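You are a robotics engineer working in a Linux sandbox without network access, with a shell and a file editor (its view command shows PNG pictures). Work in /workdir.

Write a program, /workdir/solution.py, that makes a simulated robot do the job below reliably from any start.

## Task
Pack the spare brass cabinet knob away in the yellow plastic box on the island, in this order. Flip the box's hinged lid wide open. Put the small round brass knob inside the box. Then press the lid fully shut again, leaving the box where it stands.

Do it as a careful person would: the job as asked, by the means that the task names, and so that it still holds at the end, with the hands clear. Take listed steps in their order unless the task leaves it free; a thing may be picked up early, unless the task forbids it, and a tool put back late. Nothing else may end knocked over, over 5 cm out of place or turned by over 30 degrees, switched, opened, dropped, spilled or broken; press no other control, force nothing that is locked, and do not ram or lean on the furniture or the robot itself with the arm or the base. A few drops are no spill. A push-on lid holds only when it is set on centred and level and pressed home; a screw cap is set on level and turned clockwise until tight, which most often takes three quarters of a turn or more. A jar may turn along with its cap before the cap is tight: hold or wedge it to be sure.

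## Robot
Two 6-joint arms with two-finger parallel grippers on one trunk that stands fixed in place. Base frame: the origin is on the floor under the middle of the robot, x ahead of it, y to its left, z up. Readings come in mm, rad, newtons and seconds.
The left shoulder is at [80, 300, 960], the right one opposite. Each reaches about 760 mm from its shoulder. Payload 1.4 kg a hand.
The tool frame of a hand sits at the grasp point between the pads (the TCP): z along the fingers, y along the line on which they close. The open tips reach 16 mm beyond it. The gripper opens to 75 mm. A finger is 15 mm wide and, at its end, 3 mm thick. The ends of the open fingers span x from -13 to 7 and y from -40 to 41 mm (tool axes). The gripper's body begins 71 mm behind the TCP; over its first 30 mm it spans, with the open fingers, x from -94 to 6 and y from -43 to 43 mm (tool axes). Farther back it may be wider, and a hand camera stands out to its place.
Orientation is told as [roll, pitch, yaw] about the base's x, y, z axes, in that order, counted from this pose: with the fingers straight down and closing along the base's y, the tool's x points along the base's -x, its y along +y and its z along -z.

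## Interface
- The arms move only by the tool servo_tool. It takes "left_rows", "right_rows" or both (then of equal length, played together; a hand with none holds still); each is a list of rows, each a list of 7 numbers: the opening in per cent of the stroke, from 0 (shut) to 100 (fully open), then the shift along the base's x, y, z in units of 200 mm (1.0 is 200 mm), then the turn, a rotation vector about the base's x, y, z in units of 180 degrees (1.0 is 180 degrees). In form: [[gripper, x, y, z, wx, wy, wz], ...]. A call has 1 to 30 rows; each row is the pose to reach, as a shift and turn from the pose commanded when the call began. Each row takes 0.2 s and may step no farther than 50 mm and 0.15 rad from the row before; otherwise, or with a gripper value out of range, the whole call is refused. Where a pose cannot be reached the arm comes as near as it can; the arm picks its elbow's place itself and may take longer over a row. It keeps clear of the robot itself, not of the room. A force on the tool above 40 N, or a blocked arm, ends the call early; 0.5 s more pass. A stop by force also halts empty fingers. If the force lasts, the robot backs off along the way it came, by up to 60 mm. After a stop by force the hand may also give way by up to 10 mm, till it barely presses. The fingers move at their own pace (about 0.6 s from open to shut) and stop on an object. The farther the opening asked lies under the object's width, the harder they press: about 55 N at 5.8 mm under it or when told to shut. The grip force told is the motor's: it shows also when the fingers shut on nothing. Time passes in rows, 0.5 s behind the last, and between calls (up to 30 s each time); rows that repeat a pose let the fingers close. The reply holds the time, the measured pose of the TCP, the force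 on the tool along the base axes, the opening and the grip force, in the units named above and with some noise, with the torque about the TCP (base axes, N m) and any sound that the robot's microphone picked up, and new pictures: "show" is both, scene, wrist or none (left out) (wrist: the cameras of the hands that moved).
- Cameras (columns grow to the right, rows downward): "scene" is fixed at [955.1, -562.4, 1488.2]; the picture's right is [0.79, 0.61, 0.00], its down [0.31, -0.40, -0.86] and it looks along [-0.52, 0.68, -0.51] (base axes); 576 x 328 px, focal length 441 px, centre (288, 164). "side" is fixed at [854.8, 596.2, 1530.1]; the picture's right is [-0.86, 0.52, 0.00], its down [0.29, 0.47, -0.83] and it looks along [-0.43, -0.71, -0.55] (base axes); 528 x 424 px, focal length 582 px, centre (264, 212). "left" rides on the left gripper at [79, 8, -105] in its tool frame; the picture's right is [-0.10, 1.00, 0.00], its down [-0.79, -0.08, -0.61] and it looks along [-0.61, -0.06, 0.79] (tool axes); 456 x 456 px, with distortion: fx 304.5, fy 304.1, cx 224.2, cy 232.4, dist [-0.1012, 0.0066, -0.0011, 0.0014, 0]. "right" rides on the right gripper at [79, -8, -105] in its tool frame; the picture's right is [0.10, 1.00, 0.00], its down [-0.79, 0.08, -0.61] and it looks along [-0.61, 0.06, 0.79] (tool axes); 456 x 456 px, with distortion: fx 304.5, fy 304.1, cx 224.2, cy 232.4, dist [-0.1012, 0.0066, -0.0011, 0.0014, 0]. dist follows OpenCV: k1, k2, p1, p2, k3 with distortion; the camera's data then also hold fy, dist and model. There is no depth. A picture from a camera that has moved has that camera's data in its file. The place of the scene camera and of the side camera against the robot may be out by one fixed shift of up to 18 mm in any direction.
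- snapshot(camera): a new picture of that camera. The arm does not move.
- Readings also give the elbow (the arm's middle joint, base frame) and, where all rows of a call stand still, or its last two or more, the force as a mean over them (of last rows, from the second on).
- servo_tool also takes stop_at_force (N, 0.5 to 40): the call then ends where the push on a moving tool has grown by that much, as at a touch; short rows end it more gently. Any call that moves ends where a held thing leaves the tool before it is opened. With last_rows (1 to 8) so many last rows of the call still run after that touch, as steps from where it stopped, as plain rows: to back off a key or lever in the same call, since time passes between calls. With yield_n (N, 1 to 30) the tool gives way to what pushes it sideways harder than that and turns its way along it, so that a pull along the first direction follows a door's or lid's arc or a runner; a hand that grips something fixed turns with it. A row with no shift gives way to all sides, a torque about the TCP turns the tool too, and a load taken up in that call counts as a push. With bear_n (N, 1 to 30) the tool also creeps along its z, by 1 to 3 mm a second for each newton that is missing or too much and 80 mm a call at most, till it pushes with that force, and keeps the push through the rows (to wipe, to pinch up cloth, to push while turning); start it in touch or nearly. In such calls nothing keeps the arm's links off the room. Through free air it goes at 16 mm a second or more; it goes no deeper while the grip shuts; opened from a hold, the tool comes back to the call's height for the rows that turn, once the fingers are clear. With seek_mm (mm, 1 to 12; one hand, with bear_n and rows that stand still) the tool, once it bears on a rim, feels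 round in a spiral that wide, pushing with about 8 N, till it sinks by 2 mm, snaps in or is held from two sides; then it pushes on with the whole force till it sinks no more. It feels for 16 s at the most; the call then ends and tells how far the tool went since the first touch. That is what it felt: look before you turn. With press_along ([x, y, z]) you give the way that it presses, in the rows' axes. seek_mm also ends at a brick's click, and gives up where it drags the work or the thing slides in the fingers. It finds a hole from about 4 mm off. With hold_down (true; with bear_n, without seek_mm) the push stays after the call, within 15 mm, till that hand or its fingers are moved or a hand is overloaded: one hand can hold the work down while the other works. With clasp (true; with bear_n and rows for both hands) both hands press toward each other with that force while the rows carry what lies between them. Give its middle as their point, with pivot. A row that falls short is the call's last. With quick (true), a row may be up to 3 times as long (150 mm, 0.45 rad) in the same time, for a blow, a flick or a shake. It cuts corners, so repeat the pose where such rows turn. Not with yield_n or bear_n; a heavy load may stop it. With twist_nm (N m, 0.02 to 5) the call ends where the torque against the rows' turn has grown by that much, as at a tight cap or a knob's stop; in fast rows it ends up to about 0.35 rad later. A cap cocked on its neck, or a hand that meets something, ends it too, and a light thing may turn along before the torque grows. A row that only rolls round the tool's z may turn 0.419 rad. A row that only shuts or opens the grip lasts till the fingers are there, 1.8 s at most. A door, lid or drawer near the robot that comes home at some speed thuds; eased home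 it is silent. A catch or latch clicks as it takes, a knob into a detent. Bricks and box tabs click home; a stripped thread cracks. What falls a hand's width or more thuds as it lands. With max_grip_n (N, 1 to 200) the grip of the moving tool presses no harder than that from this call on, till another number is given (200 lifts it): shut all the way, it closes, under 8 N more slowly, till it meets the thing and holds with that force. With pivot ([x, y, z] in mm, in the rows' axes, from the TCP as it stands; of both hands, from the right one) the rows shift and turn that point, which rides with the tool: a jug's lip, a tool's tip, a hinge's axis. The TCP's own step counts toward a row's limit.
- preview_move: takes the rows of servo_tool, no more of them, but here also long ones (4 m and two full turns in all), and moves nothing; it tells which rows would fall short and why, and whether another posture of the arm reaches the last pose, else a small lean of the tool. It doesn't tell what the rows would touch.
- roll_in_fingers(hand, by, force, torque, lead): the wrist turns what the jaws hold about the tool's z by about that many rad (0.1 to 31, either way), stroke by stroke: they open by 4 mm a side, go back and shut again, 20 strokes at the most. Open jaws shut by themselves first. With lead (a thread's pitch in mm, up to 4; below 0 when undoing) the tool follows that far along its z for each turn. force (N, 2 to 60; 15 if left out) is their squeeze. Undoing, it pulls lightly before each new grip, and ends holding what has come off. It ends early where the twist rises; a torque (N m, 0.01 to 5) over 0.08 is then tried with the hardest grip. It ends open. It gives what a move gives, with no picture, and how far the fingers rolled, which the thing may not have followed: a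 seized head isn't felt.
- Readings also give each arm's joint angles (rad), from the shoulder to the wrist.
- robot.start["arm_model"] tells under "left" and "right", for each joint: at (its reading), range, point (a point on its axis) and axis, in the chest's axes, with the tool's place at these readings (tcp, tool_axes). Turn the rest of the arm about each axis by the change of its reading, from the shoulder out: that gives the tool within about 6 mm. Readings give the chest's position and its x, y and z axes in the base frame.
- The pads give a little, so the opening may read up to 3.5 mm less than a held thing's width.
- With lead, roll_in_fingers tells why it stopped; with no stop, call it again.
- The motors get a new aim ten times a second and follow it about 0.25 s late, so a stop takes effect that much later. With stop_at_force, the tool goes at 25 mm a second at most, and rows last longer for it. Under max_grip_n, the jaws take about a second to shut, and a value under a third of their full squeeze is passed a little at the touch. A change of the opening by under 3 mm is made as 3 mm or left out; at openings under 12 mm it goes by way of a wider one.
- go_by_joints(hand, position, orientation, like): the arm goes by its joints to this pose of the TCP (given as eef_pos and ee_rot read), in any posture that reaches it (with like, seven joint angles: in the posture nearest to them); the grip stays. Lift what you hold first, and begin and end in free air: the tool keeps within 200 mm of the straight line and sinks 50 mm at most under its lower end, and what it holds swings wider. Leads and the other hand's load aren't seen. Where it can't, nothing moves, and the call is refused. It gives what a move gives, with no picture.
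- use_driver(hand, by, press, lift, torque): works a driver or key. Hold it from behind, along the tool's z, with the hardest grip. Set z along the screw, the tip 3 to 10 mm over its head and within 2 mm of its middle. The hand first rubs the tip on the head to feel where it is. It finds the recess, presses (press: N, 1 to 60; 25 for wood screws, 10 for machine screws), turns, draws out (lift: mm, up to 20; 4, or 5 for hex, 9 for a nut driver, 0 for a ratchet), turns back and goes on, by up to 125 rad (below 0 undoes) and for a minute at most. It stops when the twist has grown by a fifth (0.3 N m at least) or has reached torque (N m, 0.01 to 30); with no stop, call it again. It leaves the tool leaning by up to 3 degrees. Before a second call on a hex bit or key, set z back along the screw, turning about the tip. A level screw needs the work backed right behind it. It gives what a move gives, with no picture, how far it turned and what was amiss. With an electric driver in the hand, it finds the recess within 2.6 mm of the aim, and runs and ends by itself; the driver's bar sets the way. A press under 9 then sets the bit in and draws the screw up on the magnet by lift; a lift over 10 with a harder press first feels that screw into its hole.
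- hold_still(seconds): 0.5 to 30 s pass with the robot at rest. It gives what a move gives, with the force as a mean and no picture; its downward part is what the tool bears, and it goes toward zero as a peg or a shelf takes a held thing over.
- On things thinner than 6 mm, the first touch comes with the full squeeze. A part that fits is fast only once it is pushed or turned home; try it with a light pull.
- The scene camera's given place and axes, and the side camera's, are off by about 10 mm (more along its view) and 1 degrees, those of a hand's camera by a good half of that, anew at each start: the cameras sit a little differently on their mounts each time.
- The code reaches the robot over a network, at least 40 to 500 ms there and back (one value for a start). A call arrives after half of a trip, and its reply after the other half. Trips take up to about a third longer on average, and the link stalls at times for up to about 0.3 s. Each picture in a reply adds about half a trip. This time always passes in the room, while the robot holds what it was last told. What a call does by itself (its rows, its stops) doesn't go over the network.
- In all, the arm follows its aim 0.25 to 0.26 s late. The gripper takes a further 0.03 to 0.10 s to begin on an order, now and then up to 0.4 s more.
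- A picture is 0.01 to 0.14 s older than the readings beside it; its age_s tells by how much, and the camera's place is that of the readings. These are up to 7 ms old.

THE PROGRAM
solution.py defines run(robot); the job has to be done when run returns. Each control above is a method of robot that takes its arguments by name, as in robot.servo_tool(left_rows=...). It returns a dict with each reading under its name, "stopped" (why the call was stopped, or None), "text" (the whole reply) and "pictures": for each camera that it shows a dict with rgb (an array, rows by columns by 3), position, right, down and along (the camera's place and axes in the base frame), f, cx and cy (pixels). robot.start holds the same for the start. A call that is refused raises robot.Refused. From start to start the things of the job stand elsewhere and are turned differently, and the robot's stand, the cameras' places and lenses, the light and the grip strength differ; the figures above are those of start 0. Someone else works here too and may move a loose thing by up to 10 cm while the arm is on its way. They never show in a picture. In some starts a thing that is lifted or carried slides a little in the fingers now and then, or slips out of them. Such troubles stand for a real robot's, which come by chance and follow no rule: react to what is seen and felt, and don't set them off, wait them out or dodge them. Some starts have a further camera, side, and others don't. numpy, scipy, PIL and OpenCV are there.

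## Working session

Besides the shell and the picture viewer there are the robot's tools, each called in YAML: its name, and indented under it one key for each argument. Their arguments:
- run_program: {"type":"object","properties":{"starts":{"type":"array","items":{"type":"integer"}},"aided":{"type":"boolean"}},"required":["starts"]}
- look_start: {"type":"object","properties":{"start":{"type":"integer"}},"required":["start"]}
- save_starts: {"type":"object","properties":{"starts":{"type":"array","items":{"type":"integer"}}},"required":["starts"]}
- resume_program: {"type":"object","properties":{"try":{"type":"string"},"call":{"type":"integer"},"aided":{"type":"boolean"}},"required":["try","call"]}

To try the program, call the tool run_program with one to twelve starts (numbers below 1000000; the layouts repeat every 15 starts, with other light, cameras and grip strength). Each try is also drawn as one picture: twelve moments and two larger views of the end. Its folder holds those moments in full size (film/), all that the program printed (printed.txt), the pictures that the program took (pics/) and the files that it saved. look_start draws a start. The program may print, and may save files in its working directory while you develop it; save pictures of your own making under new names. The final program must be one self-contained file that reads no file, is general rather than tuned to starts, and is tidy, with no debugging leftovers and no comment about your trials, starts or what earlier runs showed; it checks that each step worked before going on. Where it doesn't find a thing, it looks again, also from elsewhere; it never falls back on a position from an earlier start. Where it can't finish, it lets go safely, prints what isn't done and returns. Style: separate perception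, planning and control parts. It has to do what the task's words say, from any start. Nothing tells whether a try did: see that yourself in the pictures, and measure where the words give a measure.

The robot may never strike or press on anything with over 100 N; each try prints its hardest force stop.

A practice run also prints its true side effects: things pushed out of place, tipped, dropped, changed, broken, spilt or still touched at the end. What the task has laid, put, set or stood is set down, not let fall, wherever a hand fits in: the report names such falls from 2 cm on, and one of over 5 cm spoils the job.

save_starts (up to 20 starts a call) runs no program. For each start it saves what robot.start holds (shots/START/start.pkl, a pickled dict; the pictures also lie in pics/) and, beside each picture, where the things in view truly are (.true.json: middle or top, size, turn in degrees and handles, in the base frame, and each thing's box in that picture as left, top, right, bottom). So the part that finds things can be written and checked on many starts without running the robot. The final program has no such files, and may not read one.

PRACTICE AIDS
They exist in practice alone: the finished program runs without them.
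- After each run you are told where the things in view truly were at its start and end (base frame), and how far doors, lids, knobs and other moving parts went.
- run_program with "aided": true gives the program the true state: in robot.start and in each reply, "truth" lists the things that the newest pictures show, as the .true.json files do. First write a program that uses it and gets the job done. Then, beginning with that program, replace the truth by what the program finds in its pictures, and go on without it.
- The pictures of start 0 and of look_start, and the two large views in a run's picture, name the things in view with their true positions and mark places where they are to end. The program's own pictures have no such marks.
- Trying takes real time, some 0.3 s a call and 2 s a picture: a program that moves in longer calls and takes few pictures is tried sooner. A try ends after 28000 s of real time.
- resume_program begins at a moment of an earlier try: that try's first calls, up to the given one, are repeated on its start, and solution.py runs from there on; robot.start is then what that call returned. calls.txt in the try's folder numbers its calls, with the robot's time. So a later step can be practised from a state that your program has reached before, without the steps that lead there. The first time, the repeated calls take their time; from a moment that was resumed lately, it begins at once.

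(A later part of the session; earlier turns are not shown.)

```bash
cd /workdir && wc -l src/*.py dev/xl3.py && cat dev/mk.sh && cat dev/xl3.py && cat src/f_job.py
```

```text
  345 src/a_per.py
  238 src/b_find.py
   81 src/c_kin.py
  392 src/d_plan.py
  127 src/e_ctl.py
  528 src/f_job.py
   52 dev/xl3.py
 1763 total
cat src/[a-z]_*.py dev/xl3.py dev/$1.py > solution.py


np.set_printoptions(suppress=True,precision=1,linewidth=200)
def things(r):
    t=r.get('truth') or []
    if isinstance(t,dict): t=t['things']
    return {x['name']:x for x in t}
def tbox(r):
    b=things(r)['lunch box'];return Pose(turn([0,0,np.radians(b['yaw']-90)]),b['centre'][:2]+[890.])
B0=[];K0=[];VERBOSE=0
def tr(r):
    T=things(r);o=''
    if 'lunch box' in T:
        b=T['lunch box'];v=np.array(b['centre']+[b['yaw']],float)
        if not B0: B0.append(v)
        d=v-B0[0];o+=f" |box {d[0]:.0f},{d[1]:.0f},{d[2]:.0f} {(d[3]+180)%360-180:.0f}d"+(f" t{b['tilt']}" if b['tilt'] else '')
    if 'brass cabinet knob' in T:
        k=T['brass cabinet knob'];v=np.array(k['centre']+[k['tilt']],float)
        if not K0 or norm(v-K0[-1])>1.5: K0.append(v);o+=' knob %d,%d,%d t%d'%tuple(v)
    if 'lunch box lid' in T: o+=f" lid {T['lunch box lid']['now']}"
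    return o
def extra(r): return [ln[:90] for ln in r['text'].split('\n') if ln and not ln.startswith(('stop','left_','right_','chest','t:','left joints','right joints'))]
def wrench(H):
    qc=H.arm.solve(H.command);pose,P,A=H.arm.chain(H.q);J=np.cross(A,pose@H.point-P)/1000
    tau=STIFFNESS*(qc-H.q);w=1/(STIFFNESS*FRICTION)
    return np.linalg.lstsq(J*w[:,None],tau*w,rcond=None)[0]
def lead(h): return round(norm(h.command.p-h.pose.p))
def lid_now(H): return things(H.reply)['lunch box lid']['now']
def log(*a,H=None):
    print(*[round(float(x),2) if isinstance(x,(float,np.floating)) else x for x in a],*([tr(H.reply),*extra(H.reply)] if H else []))
def log_fit(h,F):
    if F is None: print('  NO FIT',h.name);return
    d=h.box.inv()@F.pose
    if F.support<0.62 or VERBOSE: print('  fit',h.name[0],'%.2f'%F.support,F.count,d.p,np.degrees(rotvec(d.R)),'%.1f'%np.degrees(F.angle))
def preview(*hands):
    rows={h.name+'_rows':[[float(np.clip(o/0.75,0,100)),*((p.p-h.command.p)/200).tolist(),*(rotvec(p.R@h.command.R.T)/np.pi).tolist()] for p,o in h.rows[:30]] for h in hands}
    t=hands[0].robot.preview_move(**rows)['text']
    if not t.startswith('every row'): print('  PV',t[:250].replace('\n',' '))
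def log_box(tag,b,h,*a):
    try:
        t=tbox(h.reply);e=t.inv()@b;log(tag,(b.p-t.p)[:2],np.degrees(rotvec(e.R)[2]),*a)
    except KeyError: log(tag,b.p,*a)
_print=print
def print(*a):
    """dev: the long log goes to a file, the short one to the reply"""
    t=' '.join(map(str,a));open('log.txt','a').write(t+'\n')
    if QUIET and (t.startswith(('T ','  ','box','plan_','pinned','edges','place','pack ','lid','== get','== find','== ready','unlatch ')) and not t.startswith('  failed')): return
    _print(t[:150])
QUIET=1
def log_short(r,n,moving):
    for l in r['text'].split('\n'):
        if 'out of reach' in l: print('SHORT',r['t'],n,[h.name for h in moving],l[:5],l[52:])


ATTEMPTS = 8


class Failed(Exception):
    """A step did not work."""


def need(value, trouble):
    if value is None:
        raise Failed(trouble)
    return value


class Job:
    """What is known of the box and the knob, and the steps of the job. Each hand keeps the box's pose as it sees it."""

    def __init__(self, robot):
        self.robot, self.attempt = robot, 0
        self.hands = {name: Hand(robot, name) for name in ("left", "right")}
        self.arms = {name: hand.arm for name, hand in self.hands.items()}
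        self.fixed = [name for name in ("scene", "side") if name in robot.start["pictures"]]
        self.troubles = Failed, Stopped, robot.Refused
        self.box, self.angle, self.edge = None, 0.0, None
        self.knob, self.inside, self.origin, self.no_knob_at = None, None, None, []
        self.packed, self.pressed = False, False

    # Moving

    def other(self, hand):
        return self.hands["left" if hand.name == "right" else "right"]

    def play(self):
        return play(*self.hands.values())

    def obstacle(self, hand):
        other = self.other(hand)
        return arm_balls(other.arm, other.goal, other.opening)

    def go(self, hand, q, opening=None):
        """Moves an arm through free air to a posture. A held knob goes slowly and stays over the island."""
        hand.opening = hand.opening if opening is None else opening
        q = hand.arm.within(need(q, "no posture gives the view"))
        if np.abs(q - hand.goal).max() > 1e-3:
            for via in plan_route(hand.arm, hand.goal, q, hand.opening, hand.box, self.angle, self.obstacle(hand),
                                  self.edge + 60 if hand.grasp else -np.inf):
                hand.swing(via, 0.6 if hand.grasp else 1)
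            self.play()
        if hand.adrift or norm(hand.pose.p - hand.arm.forward(hand.goal).p) > 35:
            log('REALIGN', hand.name, hand.adrift, hand.pose.p - hand.arm.forward(hand.goal).p)
            hand.realign()

    def reach(self, hand, pose, opening=None):
        """Moves an arm through free air to a pose in the box frame."""
        self.go(hand, hand.arm.solve(hand.box @ pose), opening)

    def move(self, hand, *poses, step=4.0, within=None):
        """Takes a hand straight through poses in the box frame."""
        for pose in poses:
            hand.line(hand.box @ pose, step)
        self.play()
        if within:
            hand.settle(within)

    def back_off(self, hand, by=40):
        """Takes the load off a hand and draws it back along its fingers, or straight up if they are down beside or in the box."""
        pose = hand.arm.forward(hand.goal)
        tips = hand.box.inv() @ pose @ [0, 0, 16]
        low = tips[2] < 55 and (self.angle > 1 or outside_wall(tips) > 35)
        hand.push((0, 0, 0), (0, 0, 0), 4 * hand.load.any())
        hand.line(pose.shifted([0, 0, 70] if low else [0, 0, 15] - by * pose.R[:, 2]), 7)
        self.play()

    def rest(self, *hands):
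        for hand in hands or self.hands.values():
            self.go(hand, hand.rest)

    def recover(self):
        """Gets both hands clear after a step has failed; a held knob goes back to where it was taken."""
        for hand in self.hands.values():
            for action in (self.put_back, self.put_down) if hand.grasp else ():
                with contextlib.suppress(*self.troubles):
                    action(hand)
        for action in (self.back_off, self.rest):
            for hand in self.hands.values():
                with contextlib.suppress(*self.troubles):
                    if np.abs(hand.goal - hand.rest).max() > 0.1:
                        action(hand)

    def choose(self, planner):
        """The hand for a way, and the way; the other hand gets its turn after failures."""
        ways = [(hand, planner(hand.arm, hand.box)) for hand in self.hands.values()]
        ways = sorted((pair for pair in ways if pair[1]), key=lambda pair: -pair[1].rating)
        hand, way = ways[self.attempt // 2 % len(need(ways or None, "no arm reaches the lid"))]
        log(planner.__name__, hand.name, way.note[:54])
        self.rest(self.other(hand))
        return hand, way

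    # Looking

    def put_box(self, box):
        self.box = levelled(box)
        for hand in self.hands.values():
            hand.box = self.box

    def look(self, hand):
        pic, other = hand.look(), self.other(hand)
        P, r = arm_cover(other.arm, other.q, other.width)
        pic.hide(hand.box @ other.box.inv() @ P, r)
        return pic

    def overviews(self):
        """Pictures of the island: from the fixed cameras, and then, as long as more are wanted, from the hands."""
        self.rest()
        for name in self.fixed:
            pic = Picture(self.robot.snapshot(camera=name)["pictures"][name])
            for hand in self.hands.values():
                pic.hide(*arm_cover(hand.arm, hand.q, hand.width))
            yield pic
        for hand in list(self.hands.values())[::-1]:
            self.rest(self.other(hand))
            for heading in (5, -25, -50):
                self.go(hand, plan_lookout(hand.arm, heading * hand.arm.side))
                yield self.look(hand)

    def glance(self, place):
        """Has the nearer hand look toward a place from high up."""
        hand = self.hands["left" if place[1] > 0 else "right"]
        self.rest(self.other(hand))
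        self.go(hand, plan_lookout(hand.arm, np.degrees(np.arctan2(*(place - hand.arm.points[0])[1::-1]))))
        return self.look(hand)

    def take_fit(self, fit):
        """Takes over a fit of the box. Where it doesn't show which side is the front, that stays as it was thought."""
        self.angle = WIDE if fit.angle > 1 else min(self.angle, AJAR)
        thought = 0.2 * self.box.R[:, 0] if self.box else np.array([-0.15, 0, 0])
        swapped = self.angle < 1 and front_vote(fit.pic, fit.pose) + thought @ fit.pose.R[:, 0] < 0
        self.put_box(fit.pose @ HALF_TURN if swapped else fit.pose)
        log_box('box', self.box, self.hands['left'], fit.support, fit.count, front_vote(fit.pic, self.box), self.angle)

    def find_box(self):
        """Looks for the box anywhere on the island, and then once more from the nearer hand."""
        fits = []
        for pic in self.overviews():
            fits.append(locate_box(pic, self.box))
            if fits[-1] and fits[-1].support > 0.68:
                break
        self.take_fit(need(best_fit(fits), "the box is not to be seen"))
        closer = locate_box(self.glance(self.box.p), self.box)
        if closer and closer.support > 0.6:
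            self.take_fit(closer)

    def see_box(self, hand, near=False):
        """Fits the box anew in a picture of this hand's camera."""
        pic = self.look(hand)
        fit = fit_box(pic, hand.box, self.angle, **(dict(tilt=0.02, yaw=0.04) if near else {}))
        if not near and not (fit and fit.support > 0.72):
            fit = best_fit([fit, search_box(pic, self.angle)])
        log_fit(hand, fit)
        pose = need(best_fit([fit]), "the box is not where it was").pose
        hand.box = pose if pose.R[:, 0] @ hand.box.R[:, 0] > 0 else pose @ HALF_TURN
        if norm((hand.box.p - self.box.p)[:2]) > 20 and not self.other(hand).load.any():
            self.box = self.other(hand).box = levelled(hand.box)
        return pic

    def view(self, hand, work, target, opening, steep=0.45):
        """Takes a hand's camera to where it sees a point of the box frame, in a posture near that of its work."""
        self.go(hand, plan_view(hand.arm, hand.box @ work, opening, hand.box, self.angle, self.obstacle(hand), target, steep), opening)

    def see_lid(self, hand, work, target, opening):
        """Looks from the front whether the lid is shut, ajar or wide open."""
        self.view(hand, work, target, opening)
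        pic = self.look(hand)
        fit = need(fit_lid(pic, hand.box), "the box is not where it was")
        log_fit(hand, fit)
        hand.box, gap = fit.pose, gap_width(pic, fit.pose)
        log('lid', np.degrees(fit.angle), gap, H=hand)
        self.angle = WIDE if fit.angle > 1 else min(self.angle, AJAR) if gap is None else 0.0 if gap < SHUT_GAP else AJAR
        return fit

    def check_front(self, hand, pic):
        if front_vote(pic, hand.box) < -0.2:
            self.put_box(hand.box @ HALF_TURN)
            raise Failed("the catch is on the box's other side")

    def look_inside(self):
        """Looks steeply into the open box for the knob, with one hand after the other."""
        for hand in sorted(self.hands.values(), key=lambda hand: norm(self.box.p - hand.arm.points[0])):
            picking = plan_picking(hand.arm, self.box, np.zeros(3), WIDE)
            if picking:
                self.rest(self.other(hand))
                self.view(hand, picking.poses[0], [0, 0, 10], OPEN, steep=0.8)
                place = knob_in_box(self.see_box(hand), hand.box)
                if place is not None:
                    return place

    def find_knob(self):
        """Looks for the knob on the island and in the box, and tells whether it is found."""
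        self.knob = self.inside = None
        for k, pic in enumerate(self.overviews()):
            fit = locate_box(pic, self.box)
            self.knob = knob_on_island(pic, fit.pose if fit else self.box, self.angle, ruled_out=self.no_knob_at)
            if self.knob is None and k == len(self.fixed) - 1 and self.angle > 1:
                self.inside = self.look_inside()
            if self.knob is not None or self.inside is not None:
                return True
        self.no_knob_at = []

    def see_knob(self, hand):
        """Places the knob anew from a picture of this hand's camera, and tells how far that is from where it was thought."""
        expected, self.knob = self.knob, knob_on_island(self.look(hand), hand.box, self.angle, self.knob)
        if self.knob is None:
            self.no_knob_at.append(expected)
            raise Failed("the knob is not where it was")
        return norm(self.knob - expected)

    def knob_place(self):
        """The knob's place in the box frame."""
        return self.inside if self.knob is None else (self.box.inv() @ self.knob) * [1, 1, 0]

    # The steps

    def get_ready(self):
        """Raises both hands, and finds how their cameras sit and where the island begins."""
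        for hand in self.hands.values():
            hand.line(hand.pose.shifted([-20, 0, 50]), 25).line(hand.arm.forward(hand.rest), 30)
        self.play()
        edges = []
        for hand in self.hands.values():
            pic = hand.look()
            hand.camera = find_mount([pic], hand.arm.side, hand.width)[0]
            pic.place, pic.hidden = hand.pose @ hand.camera, gripper_mask(pic, hand.camera, hand.width)
            edges.append(find_edge(pic))
        log('edges', edges)
        self.edge = max(filter(None, edges), default=np.inf)

    def hold_box(self, hand, backstop):
        """Sets the jaws on the box's back edge and presses the box onto the table."""
        self.reach(hand, backstop.pose.shifted(backstop.AWAY), backstop.opening)
        self.move(hand, backstop.pose.shifted([-5, 0, 6]), within=1.5)
        hand.point = backstop.wall
        hand.line(hand.box @ backstop.pose.shifted([1, 0, 4]), 2).line(hand.box @ backstop.pose.shifted([1.5, 0, -1]), 2)
        hand.push(*backstop.load(1.5, 8), 5)
        self.play()
        log('pinned', hand.box.inv() @ hand.pose @ hand.point - backstop.pose @ hand.point, H=hand)

    def land_pry(self, hand, pry):
        """Sets the fingertip's corner against the lid just over the seam, checked by the hand's camera."""
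        hand.point, wanted, trim = pry.corner, np.array([0, 0, 2.5]), np.zeros(3)
        self.move(hand, pry.pose(offset=[9, 0, 4]), within=2)
        self.see_box(hand, near=True)
        for _ in range(8):
            self.move(hand, pry.pose(offset=wanted + trim + [2.5, 0, 0]), within=0.7)
            hand.line(hand.box @ pry.pose(offset=wanted + trim), 2).push([-3.5, 0, 0], (0, 0, 0), 3)
            self.play()
            fit = fit_box(self.look(hand), hand.box, tilt=0.02, yaw=0.04)
            miss = fit.pose.inv() @ hand.pose @ pry.corner - pry.seat - wanted if fit and fit.support > 0.45 else np.zeros(3)
            log('  miss', miss * [1, pry.side, 1], H=hand)
            if abs(miss[1]) < 2 and abs(miss[2]) < 2.2:
                return True
            trim -= 0.6 * np.clip(miss, -4, 4) * [0, 1, 1]
            hand.push((0, 0, 0), (0, 0, 0), 2)

    def twist_pry(self, front, back, pry, backstop, push):
        """Squeezes the box between the hands and twists the fingertip up under the lip, all in one call."""
        first = front.box.inv() @ front.arm.forward(front.goal) @ pry.corner - pry.seat
        front.push(push * np.array([-1, -backstop.skew, -0.2]), (0, 0, 0), 6)
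        back.push(*backstop.load(push - 2, 10), 6).wait(16)
        for dip in np.linspace(pry.DIPS[-1], pry.DIPS[0], 15)[1:]:
            front.step(front.arm.solve(front.box @ pry.pose(dip, first - [0, 0, np.interp(dip, [-10, 10], [4, 0])])))
        front.wait(2).push([-3, 0, 0], (0, 0, 0), 7)
        back.push(*backstop.load(1.5, 8), 7)
        self.play()

    def unlatch(self):
        """One hand holds the box from behind while the other pries the lid off its catch."""
        ways = need(plan_unlatching(self.arms, self.box) or None, "the arms don't reach the catch")
        ways = [way for way in ways if way[0] > ways[0][0] - 1]
        _, name, pry, backstop = ways[self.attempt // 2 % len(ways)]
        log('unlatch', name, pry.side, pry.tilts[3], pry.yaws[3], backstop.note[:48])
        front = self.hands[name]
        back = self.other(front)
        self.rest(front)
        self.view(back, backstop.pose, [-20, 0, 45], 30)
        self.check_front(back, self.see_box(back))
        backstop = need(plan_backstop(back.arm, back.box, pry, front.arm)[1], "the arm doesn't reach behind the box")
        self.hold_box(back, backstop)
        front.box = self.box
        self.view(front, pry.pose(), [40, 0, 45], OPEN)
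        self.check_front(front, self.see_box(front))
        pry = plan_pry(front.arm, front.box, pry.side)[1]
        for push in (17, 21, 25):
            self.reach(front, pry.pose(offset=[18, 0, 8]))
            if self.land_pry(front, pry):
                self.twist_pry(front, back, pry, backstop, push)
            front.push((0, 0, 0), (0, 0, 0), 2).line(front.arm.forward(front.goal).shifted(front.box.R @ [20, 0, 8]), 4)
            self.play()
            self.reach(front, pry.pose(offset=[32, 0, 4]))
            gap = gap_width(self.see_box(front, near=True), front.box)
            log('pried', push, gap, H=front)
            if need(gap, "the seam can't be seen") > SHUT_GAP:
                self.angle = AJAR
                break
        back.push((0, 0, 0), (0, 0, 0), 4).line(back.box @ backstop.pose.shifted(backstop.AWAY * 1.5), 5)
        self.play()
        self.rest(back)
        need(self.angle or None, "the catch holds")

    def swing_open(self):
        """Lifts the unlatched lid over its dead point."""
        hand, way = self.choose(plan_opening)
        self.see_lid(hand, way.poses[0], [45, 0, 45], OPEN)
        if self.angle == AJAR:
            way = need(plan_opening(hand.arm, hand.box), "the arm doesn't reach the lip")
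            self.reach(hand, way.poses[0])
            hand.settle(2)
            self.see_box(hand, near=True)
            self.move(hand, *way.poses[:6], step=3)
            log('  lifted', H=hand)
            self.move(hand, *way.poses[6:], step=10)
            log('  swung', H=hand)
            self.angle = WIDE
            self.back_off(hand, 90)
            fit = self.see_lid(hand, way.poses[0], [-30, 0, 70], OPEN)
            if fit.angle < np.radians(92):
                raise Failed("the lid is not wide open")

    def open_lid(self):
        if self.angle == 0 and (self.attempt == 0 or self.is_shut()):
            self.unlatch()
        self.swing_open()
        need(self.angle == WIDE or None, "the lid is still latched")

    def come_down(self, hand, way, into_box):
        self.reach(hand, way.poses[0])
        if into_box:
            self.see_box(hand, near=True)
        self.move(hand, *way.poses[:-1], step=7, within=2)
        self.move(hand, way.poses[-1], step=7)

    def close_in(self, hand, picking):
        """Brings the fingers down round the knob on the island, guided by the hand's camera; gives the way taken."""
        self.view(hand, picking.poses[0], hand.box.inv() @ self.knob, KNOB_GAP)
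        self.see_knob(hand)
        for _ in range(3):
            box = levelled(hand.box, self.knob[2])
            picking = need(plan_picking(hand.arm, box, box.inv() @ self.knob, self.angle), "the arm doesn't reach the knob")
            self.go(hand, hand.arm.solve(box @ picking.poses[0]))
            if self.see_knob(hand) < 15:
                break
        for above, within in ((18, 0), (0, 4), (0, 4), (0, 6)):
            hand.line(holding(box.R @ picking.poses[0].R, picking.point, self.knob + [0, 0, above]), 7)
            self.play()
            hand.settle(2)
            shift = self.see_knob(hand)
            miss = hand.pose @ picking.point - self.knob
            log('  at knob', shift, miss, H=hand)
            if shift > 15:
                raise Failed("the knob has moved")
            if norm(miss) < within:
                break
        return picking

    def pick_knob(self, hand, picking):
        """Takes the knob by its foot and lifts it."""
        self.rest(self.other(hand))
        self.view(hand, picking.poses[0], [-20, 0, 50], KNOB_GAP)
        self.see_box(hand)
        if self.inside is None:
            picking = self.close_in(hand, picking)
        else:
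            self.come_down(hand, picking, True)
        self.origin, self.knob, self.inside, self.packed = hand.pose @ picking.point, None, None, False
        hand.wait(5, opening=0)
        self.play()
        log('  grip', hand.width, H=hand)
        if not 8 < hand.width < 36:
            hand.wait(3, opening=KNOB_GAP)
            self.play()
            raise Failed("the fingers missed the knob")
        hand.grasp = picking
        hand.line(hand.arm.forward(hand.goal).shifted([0, 0, CARRY]), 10)
        self.play()

    def set_down(self, hand, spots):
        """Carries the knob to the best of these spots of the box frame and lets go of it there."""
        grasp, into_box = need(hand.grasp, "the knob has slipped out"), outside_wall(spots[0]) < 0
        way = need(plan_placing(hand.arm, hand.box, grasp, spots, self.angle), "the arm doesn't reach the place")
        log('place', way.note[:56])
        self.come_down(hand, way, into_box)
        log('  down', hand.width, H=hand)
        need(hand.grasp, "the knob has slipped out")
        hand.wait(4, opening=max(hand.width + 14, 35))
        hand.grasp, self.packed, self.knob = None, into_box, None if into_box else hand.box @ way.places[-1]
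        self.play()
        self.move(hand, way.poses[0], step=10)

    def put_back(self, hand):
        self.set_down(hand, hand.box.inv() @ self.origin[None])

    def put_down(self, hand):
        """Lowers a knob that is still held onto whatever is under it, and lets go."""
        if hand.grasp:
            above = (hand.pose @ hand.grasp.point)[2] - self.origin[2]
            with contextlib.suppress(Stopped):
                play(hand.line(hand.pose.shifted([0, 0, -above]), 5), stop_at_force=12)
            hand.wait(4, opening=KNOB_GAP).grasp = None
            self.play()

    def ready_knob(self):
        """Finds the knob, and sets it nearer if it can't well be taken from where it lies into the open box."""
        if self.knob is None and self.inside is None:
            need(self.find_knob(), "the knob is not to be seen")
        if self.inside is not None:
            return
        closer = knob_on_island(self.glance(self.knob), self.box, self.angle, self.knob)
        log('  closer', self.knob, closer)
        self.knob = self.knob if closer is None else closer
        direct = plan_packing(self.arms, self.box, self.knob_place())[0]
        if direct < 1:
            rating, name, picking, placing = plan_relay(self.arms, self.box, self.knob_place(), self.angle, self.edge)
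            log('relay', direct, rating, name)
            if rating > direct + 0.3:
                hand, spot = self.hands[name], self.box @ placing.places[-1]
                self.pick_knob(hand, picking)
                self.set_down(hand, hand.box.inv() @ np.r_[spot[:2], self.origin[2]][None])
                self.see_knob(hand)

    def pack_knob(self):
        """Sets the knob on the open box's floor. One that has fallen in is set down anew, if the fingers fit round it."""
        if self.angle < 1:
            self.ready_knob()
            self.open_lid()
        if self.packed and not (self.find_knob() and self.inside is None):
            return
        self.ready_knob()
        _, name, picking, _ = plan_packing(self.arms, self.box, self.knob_place())
        if self.inside is not None and (not name or self.attempt > 5):
            return
        if not name:
            if plan_relay(self.arms, self.box, self.knob_place(), AJAR, self.edge)[1]:
                self.tip_lid()
            else:
                self.no_knob_at, self.knob = self.no_knob_at + [self.knob], None
            raise Failed("no arm reaches the knob while the lid is open")
        hand = self.hands[name]
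        log('pack', name, picking.note[:56])
        self.pick_knob(hand, picking)
        self.set_down(hand, FLOOR_SPOTS)
        if knob_in_box(self.look(hand), hand.box) is None:
            need(self.look_inside(), "the knob is not to be seen in the box")

    def tip_lid(self):
        """Draws the open lid over its dead point, from where it sinks onto its catch."""
        hand, way = self.choose(plan_closing)
        self.view(hand, way.poses[0], [-70, 0, 80], 0)
        self.see_box(hand)
        way = need(plan_closing(hand.arm, hand.box), "the arm doesn't reach behind the lid")
        self.reach(hand, way.poses[0])
        self.heard_click()
        self.move(hand, *way.poses[1:], step=7)
        log('  tipped', H=hand)
        self.back_off(hand, 60)

    def heard_click(self):
        """Whether there has been a click since this was last asked."""
        heard = any(hand.clicked for hand in self.hands.values())
        for hand in self.hands.values():
            hand.clicked = False
        return heard

    def press_lid(self):
        """Presses the lid's front down, harder each time, until the catch has clicked."""
        hand, way = self.choose(plan_pressing)
        self.see_lid(hand, way.poses[0], [20, 0, 50], 0)
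        need(self.angle < 1 or None, "the lid has stayed open")
        way = need(plan_pressing(hand.arm, hand.box), "the arm doesn't reach the lid's front")
        self.reach(hand, way.poses[0])
        self.move(hand, way.poses[1].shifted([0, 0, 3]))
        hand.point, self.angle, self.pressed = way.point, AJAR, True
        for force in (12, 17, 22, 27, 32, 36):
            hand.push([0, 0, -force], (0, 0, 0), 8).wait(3).push((0, 0, 0), (0, 0, 0), 6)
            self.play()
            log('  press', force, np.array(hand.reply[hand.name + '_wrist_force']), H=hand)
            if self.heard_click():
                self.angle = 0.0
                break
        self.move(hand, way.poses[0], step=8)

    def is_shut(self):
        hand, way = self.choose(plan_opening)
        self.see_lid(hand, way.poses[0], [45, 0, 45], OPEN)
        return self.angle == 0

    def shut_lid(self):
        if self.angle == WIDE:
            self.tip_lid()
        if not (self.pressed and self.is_shut()):
            self.press_lid()
            need(self.is_shut() or None, "the lid is not latched")
        self.rest()

    def keep_trying(self, step):
        """Runs a step until it works, getting clear and looking afresh after each failure."""
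        for self.attempt in range(ATTEMPTS):
            try:
                if self.attempt and self.box:
                    self.find_box()
                step()
                return True
            except self.troubles as trouble:
                print(f"{step.__name__}: {trouble}")
                log('  failed', H=self.hands['left'])
                self.recover()
        return False


def run(robot):
    job = Job(robot)
    steps = [(job.get_ready, "raising the hands"), (job.find_box, "finding the box"), (job.ready_knob, "finding the knob"),
             (job.open_lid, "opening the lid"), (job.pack_knob, "putting the knob in"), (job.shut_lid, "shutting the lid")]
    for k, (step, _) in enumerate(steps):
        if not job.keep_trying(step):
            print("Not done:", ", ".join(words for _, words in steps[k:]))
            return
        log('==', step.__name__, job.hands['left'].reply['t'])
    print("Done: the knob is in the box and the lid is latched.")
```

```bash
cd /workdir && cat src/e_ctl.py src/c_kin.py
```

```text
class Stopped(Exception):
    """The robot ended a move early."""


def between(a, b, step, angle):
    """Poses on the straight way from a to b, without a."""
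    w = rotvec(b.R @ a.R.T)
    n = int(max(1, np.ceil(norm(b.p - a.p) / step), np.ceil(norm(w) / angle)))
    return [Pose(turn(w * k / n) @ a.R, a.p + (b.p - a.p) * k / n) for k in range(1, n + 1)]


class Hand:
    """One arm. Its soft joints are sent beyond their goal by what friction and the wanted push hold them back."""

    def __init__(self, robot, name):
        self.robot, self.name, self.arm = robot, name, Arm(robot.start, name)
        self.camera, self.opening, self.rows = mount(self.arm.side), 75.0, []
        self.point, self.box = np.zeros(3), Pose(p=(0, 0, -TABLE_Z))
        self.grasp, self.clicked = None, False
        self.rest = self.arm.solve(Pose(aim(12 * self.arm.side, 15), [335, 355 * self.arm.side, 1030]))
        self.read(robot.start)
        self.restart(adrift=False)

    def read(self, reply):
        self.reply, self.q = reply, np.array(reply[self.name + "_joint angles"])[JOINTS]
        self.pose = Pose(Rot.from_euler("xyz", reply[self.name + "_ee_rot"]).as_matrix() @ DOWN, reply[self.name + "_eef_pos"])
        self.width = reply[self.name + "_gripper_width"]
        self.grasp = self.grasp if self.width > 6 else None
        self.clicked |= "heard: click" in reply["text"]

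    def restart(self, adrift):
        """Takes the arm's present place as its goal."""
        self.adrift = adrift
        self.command, self.goal, self.lead, self.load, self.rows = self.pose, self.q, np.zeros(6), np.zeros(6), []

    def realign(self):
        """After a stop the robot's command is known only roughly; a move by the joints in free air sets it anew."""
        pose = self.arm.forward(self.goal)
        self.read(self.robot.go_by_joints(hand=self.name, position=pose.p.tolist(), like=self.reply[self.name + "_joint angles"],
                                          orientation=Rot.from_matrix(pose.R @ DOWN).as_euler("xyz").tolist()))
        self.command, self.lead, self.adrift = pose, np.zeros(6), False

    def step(self, q=None, load=None, opening=None):
        """Queues one row."""
        if q is not None and np.isfinite(q).all():
            q = self.arm.within(q)
            self.lead, self.goal = np.clip(self.lead + 6 * (q - self.goal), -FRICTION, FRICTION), q
        self.load = self.load if load is None else load
        self.opening = self.opening if opening is None else opening
        sent = self.goal + self.lead + self.arm.give(self.goal, self.load[:3], self.point, self.load[3:])
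        pose = self.arm.forward(self.arm.within(sent, 0.005))
        self.rows += [(p, self.opening) for p in between(self.rows[-1][0] if self.rows else self.command, pose, 45, 0.14)]
        return self

    def wait(self, rows, opening=None):
        for _ in range(rows):
            self.step(opening=opening)
        return self

    def line(self, pose, step=15.0):
        for between_pose in between(self.arm.forward(self.goal), pose, step, step / 150):
            self.step(self.arm.solve(between_pose))
        return self

    def swing(self, q, pace=1.0):
        """Queues a straight line in the joints that eases in and out."""
        first = self.goal
        n = int(max(norm(self.arm.forward(q).p - self.arm.forward(first).p) / 28, np.abs(q - first).max() / 0.085) / pace) + 2
        for k in range(1, n + 1):
            self.step(first + (q - first) * (1 - np.cos(np.pi * k / n)) / 2)
        return self

    def push(self, force, torque, rows):
        """Queues a steady change to this load, given in the box frame."""
        for load in np.linspace(self.load, np.r_[self.box.R @ force, self.box.R @ torque], rows + 1)[1:]:
            self.step(load=load)
        return self

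    def relative(self, rows):
        """Queued rows as the robot takes them."""
        return [[float(np.clip(opening / 0.75, 0, 100)), *((pose.p - self.command.p) / 200).tolist(),
                 *(rotvec(pose.R @ self.command.R.T) / np.pi).tolist()] for pose, opening in rows]

    def settle(self, within=1.0, tries=3):
        """Trims the command in free air until the arm reads its goal."""
        for _ in range(tries):
            goal = self.arm.forward(self.goal)
            if norm(goal.p - self.pose.p) < within and norm(rotvec(goal.R @ self.pose.R.T)) < 0.012:
                break
            miss, first = self.goal - self.q, self.lead
            held = self.lead + miss
            lead = np.where((np.abs(miss) > 0.0015) & (held * np.sign(miss) < 0.7 * FRICTION), 0.9 * FRICTION * np.sign(miss), held)
            for self.lead in np.linspace(first, np.clip(lead, -0.04, 0.04), 4)[1:]:
                self.step()
            play(self)

    def look(self):
        """A picture from this hand's camera, placed by the calibrated mount."""
        pic = Picture(self.robot.snapshot(camera=self.name)["pictures"][self.name])
        pic.place, pic.hidden = self.pose @ self.camera, gripper_mask(pic, self.camera, self.width)
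        return pic


def play(*hands, **options):
    """Runs the queued rows of these hands together. A call that a row ended by falling a little short is taken up again."""
    robot = hands[0].robot
    while any(hand.rows for hand in hands):
        moving = [hand for hand in hands if hand.rows]
        n = min(max(len(hand.rows) for hand in moving), 30)
        parts = {hand: (hand.rows + hand.rows[-1:] * n)[:n] for hand in moving}
        try:
            reply = robot.servo_tool(**{hand.name + "_rows": hand.relative(part) for hand, part in parts.items()}, **options)
            for hand in hands:
                hand.read(reply)
            short = re.search(r"out of reach.*?row (\d+).*?short by ([\d.]+) mm", reply["text"])
            log_short(reply, n, moving)
            if reply["stopped"] or (short and float(short[2]) > 5):
                raise Stopped(reply["stopped"] or short[0])
        except (Stopped, robot.Refused):
            for hand in moving:
                hand.restart(adrift=True)
            raise
        played = int(short[1]) if short else n
        for hand, part in parts.items():
            hand.command, hand.rows, hand.adrift = part[played - 1][0], hand.rows[played:], hand.adrift or bool(short)


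JOINTS = [0, 1, 3, 4, 5, 6]
DOWN = np.diag([-1.0, 1.0, -1.0])
FRICTION = np.array([5, 11, 11, 8, 8, 4]) * 1e-3  # rad by which a joint trails its aim
STIFFNESS = np.array([80, 80, 80, 10, 10, 10.0])  # N m / rad


def aim(heading, tilt, roll=0.0):
    """Tool axes that lean by tilt from straight down toward heading, rolled about the fingers (degrees)."""
    heading, tilt, roll = (np.radians(a)[..., None] for a in np.broadcast_arrays(heading, tilt, roll))
    return turn(heading * [0, 0, 1]) @ turn(tilt * [0, -1, 0]) @ DOWN @ turn(roll * [0, 0, 1])


def angle_about(axis, a, b):
    """The turn about an axis that takes direction a to b."""
    dot = lambda u, v: (u * v).sum(-1)
    return np.arctan2(dot(np.cross(a, b), axis), dot(a, b) - dot(a, axis) * dot(b, axis))


class Arm:
    """Kinematics of one arm: a turning base, three parallel joints and a two-joint wrist. All work on stacks too."""

    def __init__(self, start, name):
        model, chest = start["arm_model"][name], np.array(start["chest position"])
        self.side = 1 if name == "left" else -1
        self.home, self.limits = np.array(model["at"])[JOINTS], np.array(model["range"])[JOINTS]
        self.points, self.axes = np.array(model["point"])[JOINTS] + chest, unit(np.array(model["axis"])[JOINTS])
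        self.tool = Pose(Rot.from_matrix(np.array(model["tool_axes"]).T).as_matrix(), model["tcp"] + chest)
        self.points[4] += self.axes[4] * ((self.points[5] - self.points[4]) @ self.axes[4])
        self.straight = self.home[2] - angle_about(self.axes[1], *np.diff(self.points[1:4], axis=0))
        self.limits[2, 0] = self.straight + 0.25

    def chain(self, q):
        """The tool's pose, and a point on each joint's axis and its direction."""
        turns = turn((q - self.home)[..., None] * self.axes)
        link, points, axes = Pose(np.eye(3) + 0 * turns[..., 0, :, :], 0 * q[..., :3]), [], []
        for k in range(6):
            points.append(link @ self.points[k])
            axes.append(link.R @ self.axes[k])
            link = holding(link.R @ turns[..., k, :, :], self.points[k], points[-1])
        return link @ self.tool, np.stack(points, -2), np.stack(axes, -2)

    def forward(self, q):
        return self.chain(q)[0]

    def solve(self, goal):
        """Joint angles of a pose, elbow up. They lie outside the joints' ranges where it is out of reach."""
        (base, shoulder, elbow, pitch, wrist, _), (up, side, _, _, bend, roll) = self.points, self.axes
        hand = goal @ self.tool.inv()
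        q1 = angle_about(up, wrist - base, hand @ wrist - base)
        hand = hand.turned(-q1[..., None] * up, base)
        fingers = hand.R @ roll
        q5 = (np.arcsin(np.clip(fingers @ side, -1, 1)) - np.arcsin(roll @ side)) * np.sign(np.cross(bend, roll) @ side)
        bent = turn(q5[..., None] * bend)
        nod = angle_about(side, bent @ roll, fingers)
        nodded = turn(nod[..., None] * side)
        q6 = angle_about(fingers, nodded @ bend, hand.R @ bend)
        reach, upper, fore = hand @ wrist + nodded @ (pitch - wrist) - shoulder, elbow - shoulder, pitch - elbow
        cosine = (norm(reach) ** 2 - upper @ upper - fore @ fore) / (2 * norm(upper) * norm(fore))
        q3 = np.arccos(np.clip(cosine, -1, 1)) - angle_about(side, upper, fore)
        q2 = angle_about(side, upper + turn(q3[..., None] * side) @ fore, reach)
        q = self.home + np.stack([q1, q2, q3, nod - q2 - q3, q5, q6], -1)
        return (q + np.pi) % (2 * np.pi) - np.pi

    def room(self, q):
        """How far the joint nearest to the end of its range is from it; below zero out of reach."""
        return np.minimum(q - self.limits[:, 0], self.limits[:, 1] - q).min(-1)

    def within(self, q, margin=0.01):
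        return np.clip(q, self.limits[:, 0] + margin, self.limits[:, 1] - margin)

    def spare(self, q):
        """How much farther the arm could stretch."""
        return norm(np.diff(self.points[1:4], axis=0)).sum() * (1 - np.cos((q[..., 2] - self.straight) / 2))

    def give(self, q, force, point, torque=np.zeros(3)):
        """How far the joints must be sent beyond q for a tool point to push with this force and torque (N mm)."""
        pose, points, axes = self.chain(q)
        levers = np.cross(axes, (apply(pose.R, point) + pose.p)[..., None, :] - points)
        return (apply(levers, force) + apply(axes, torque)) / 1000 / STIFFNESS
```

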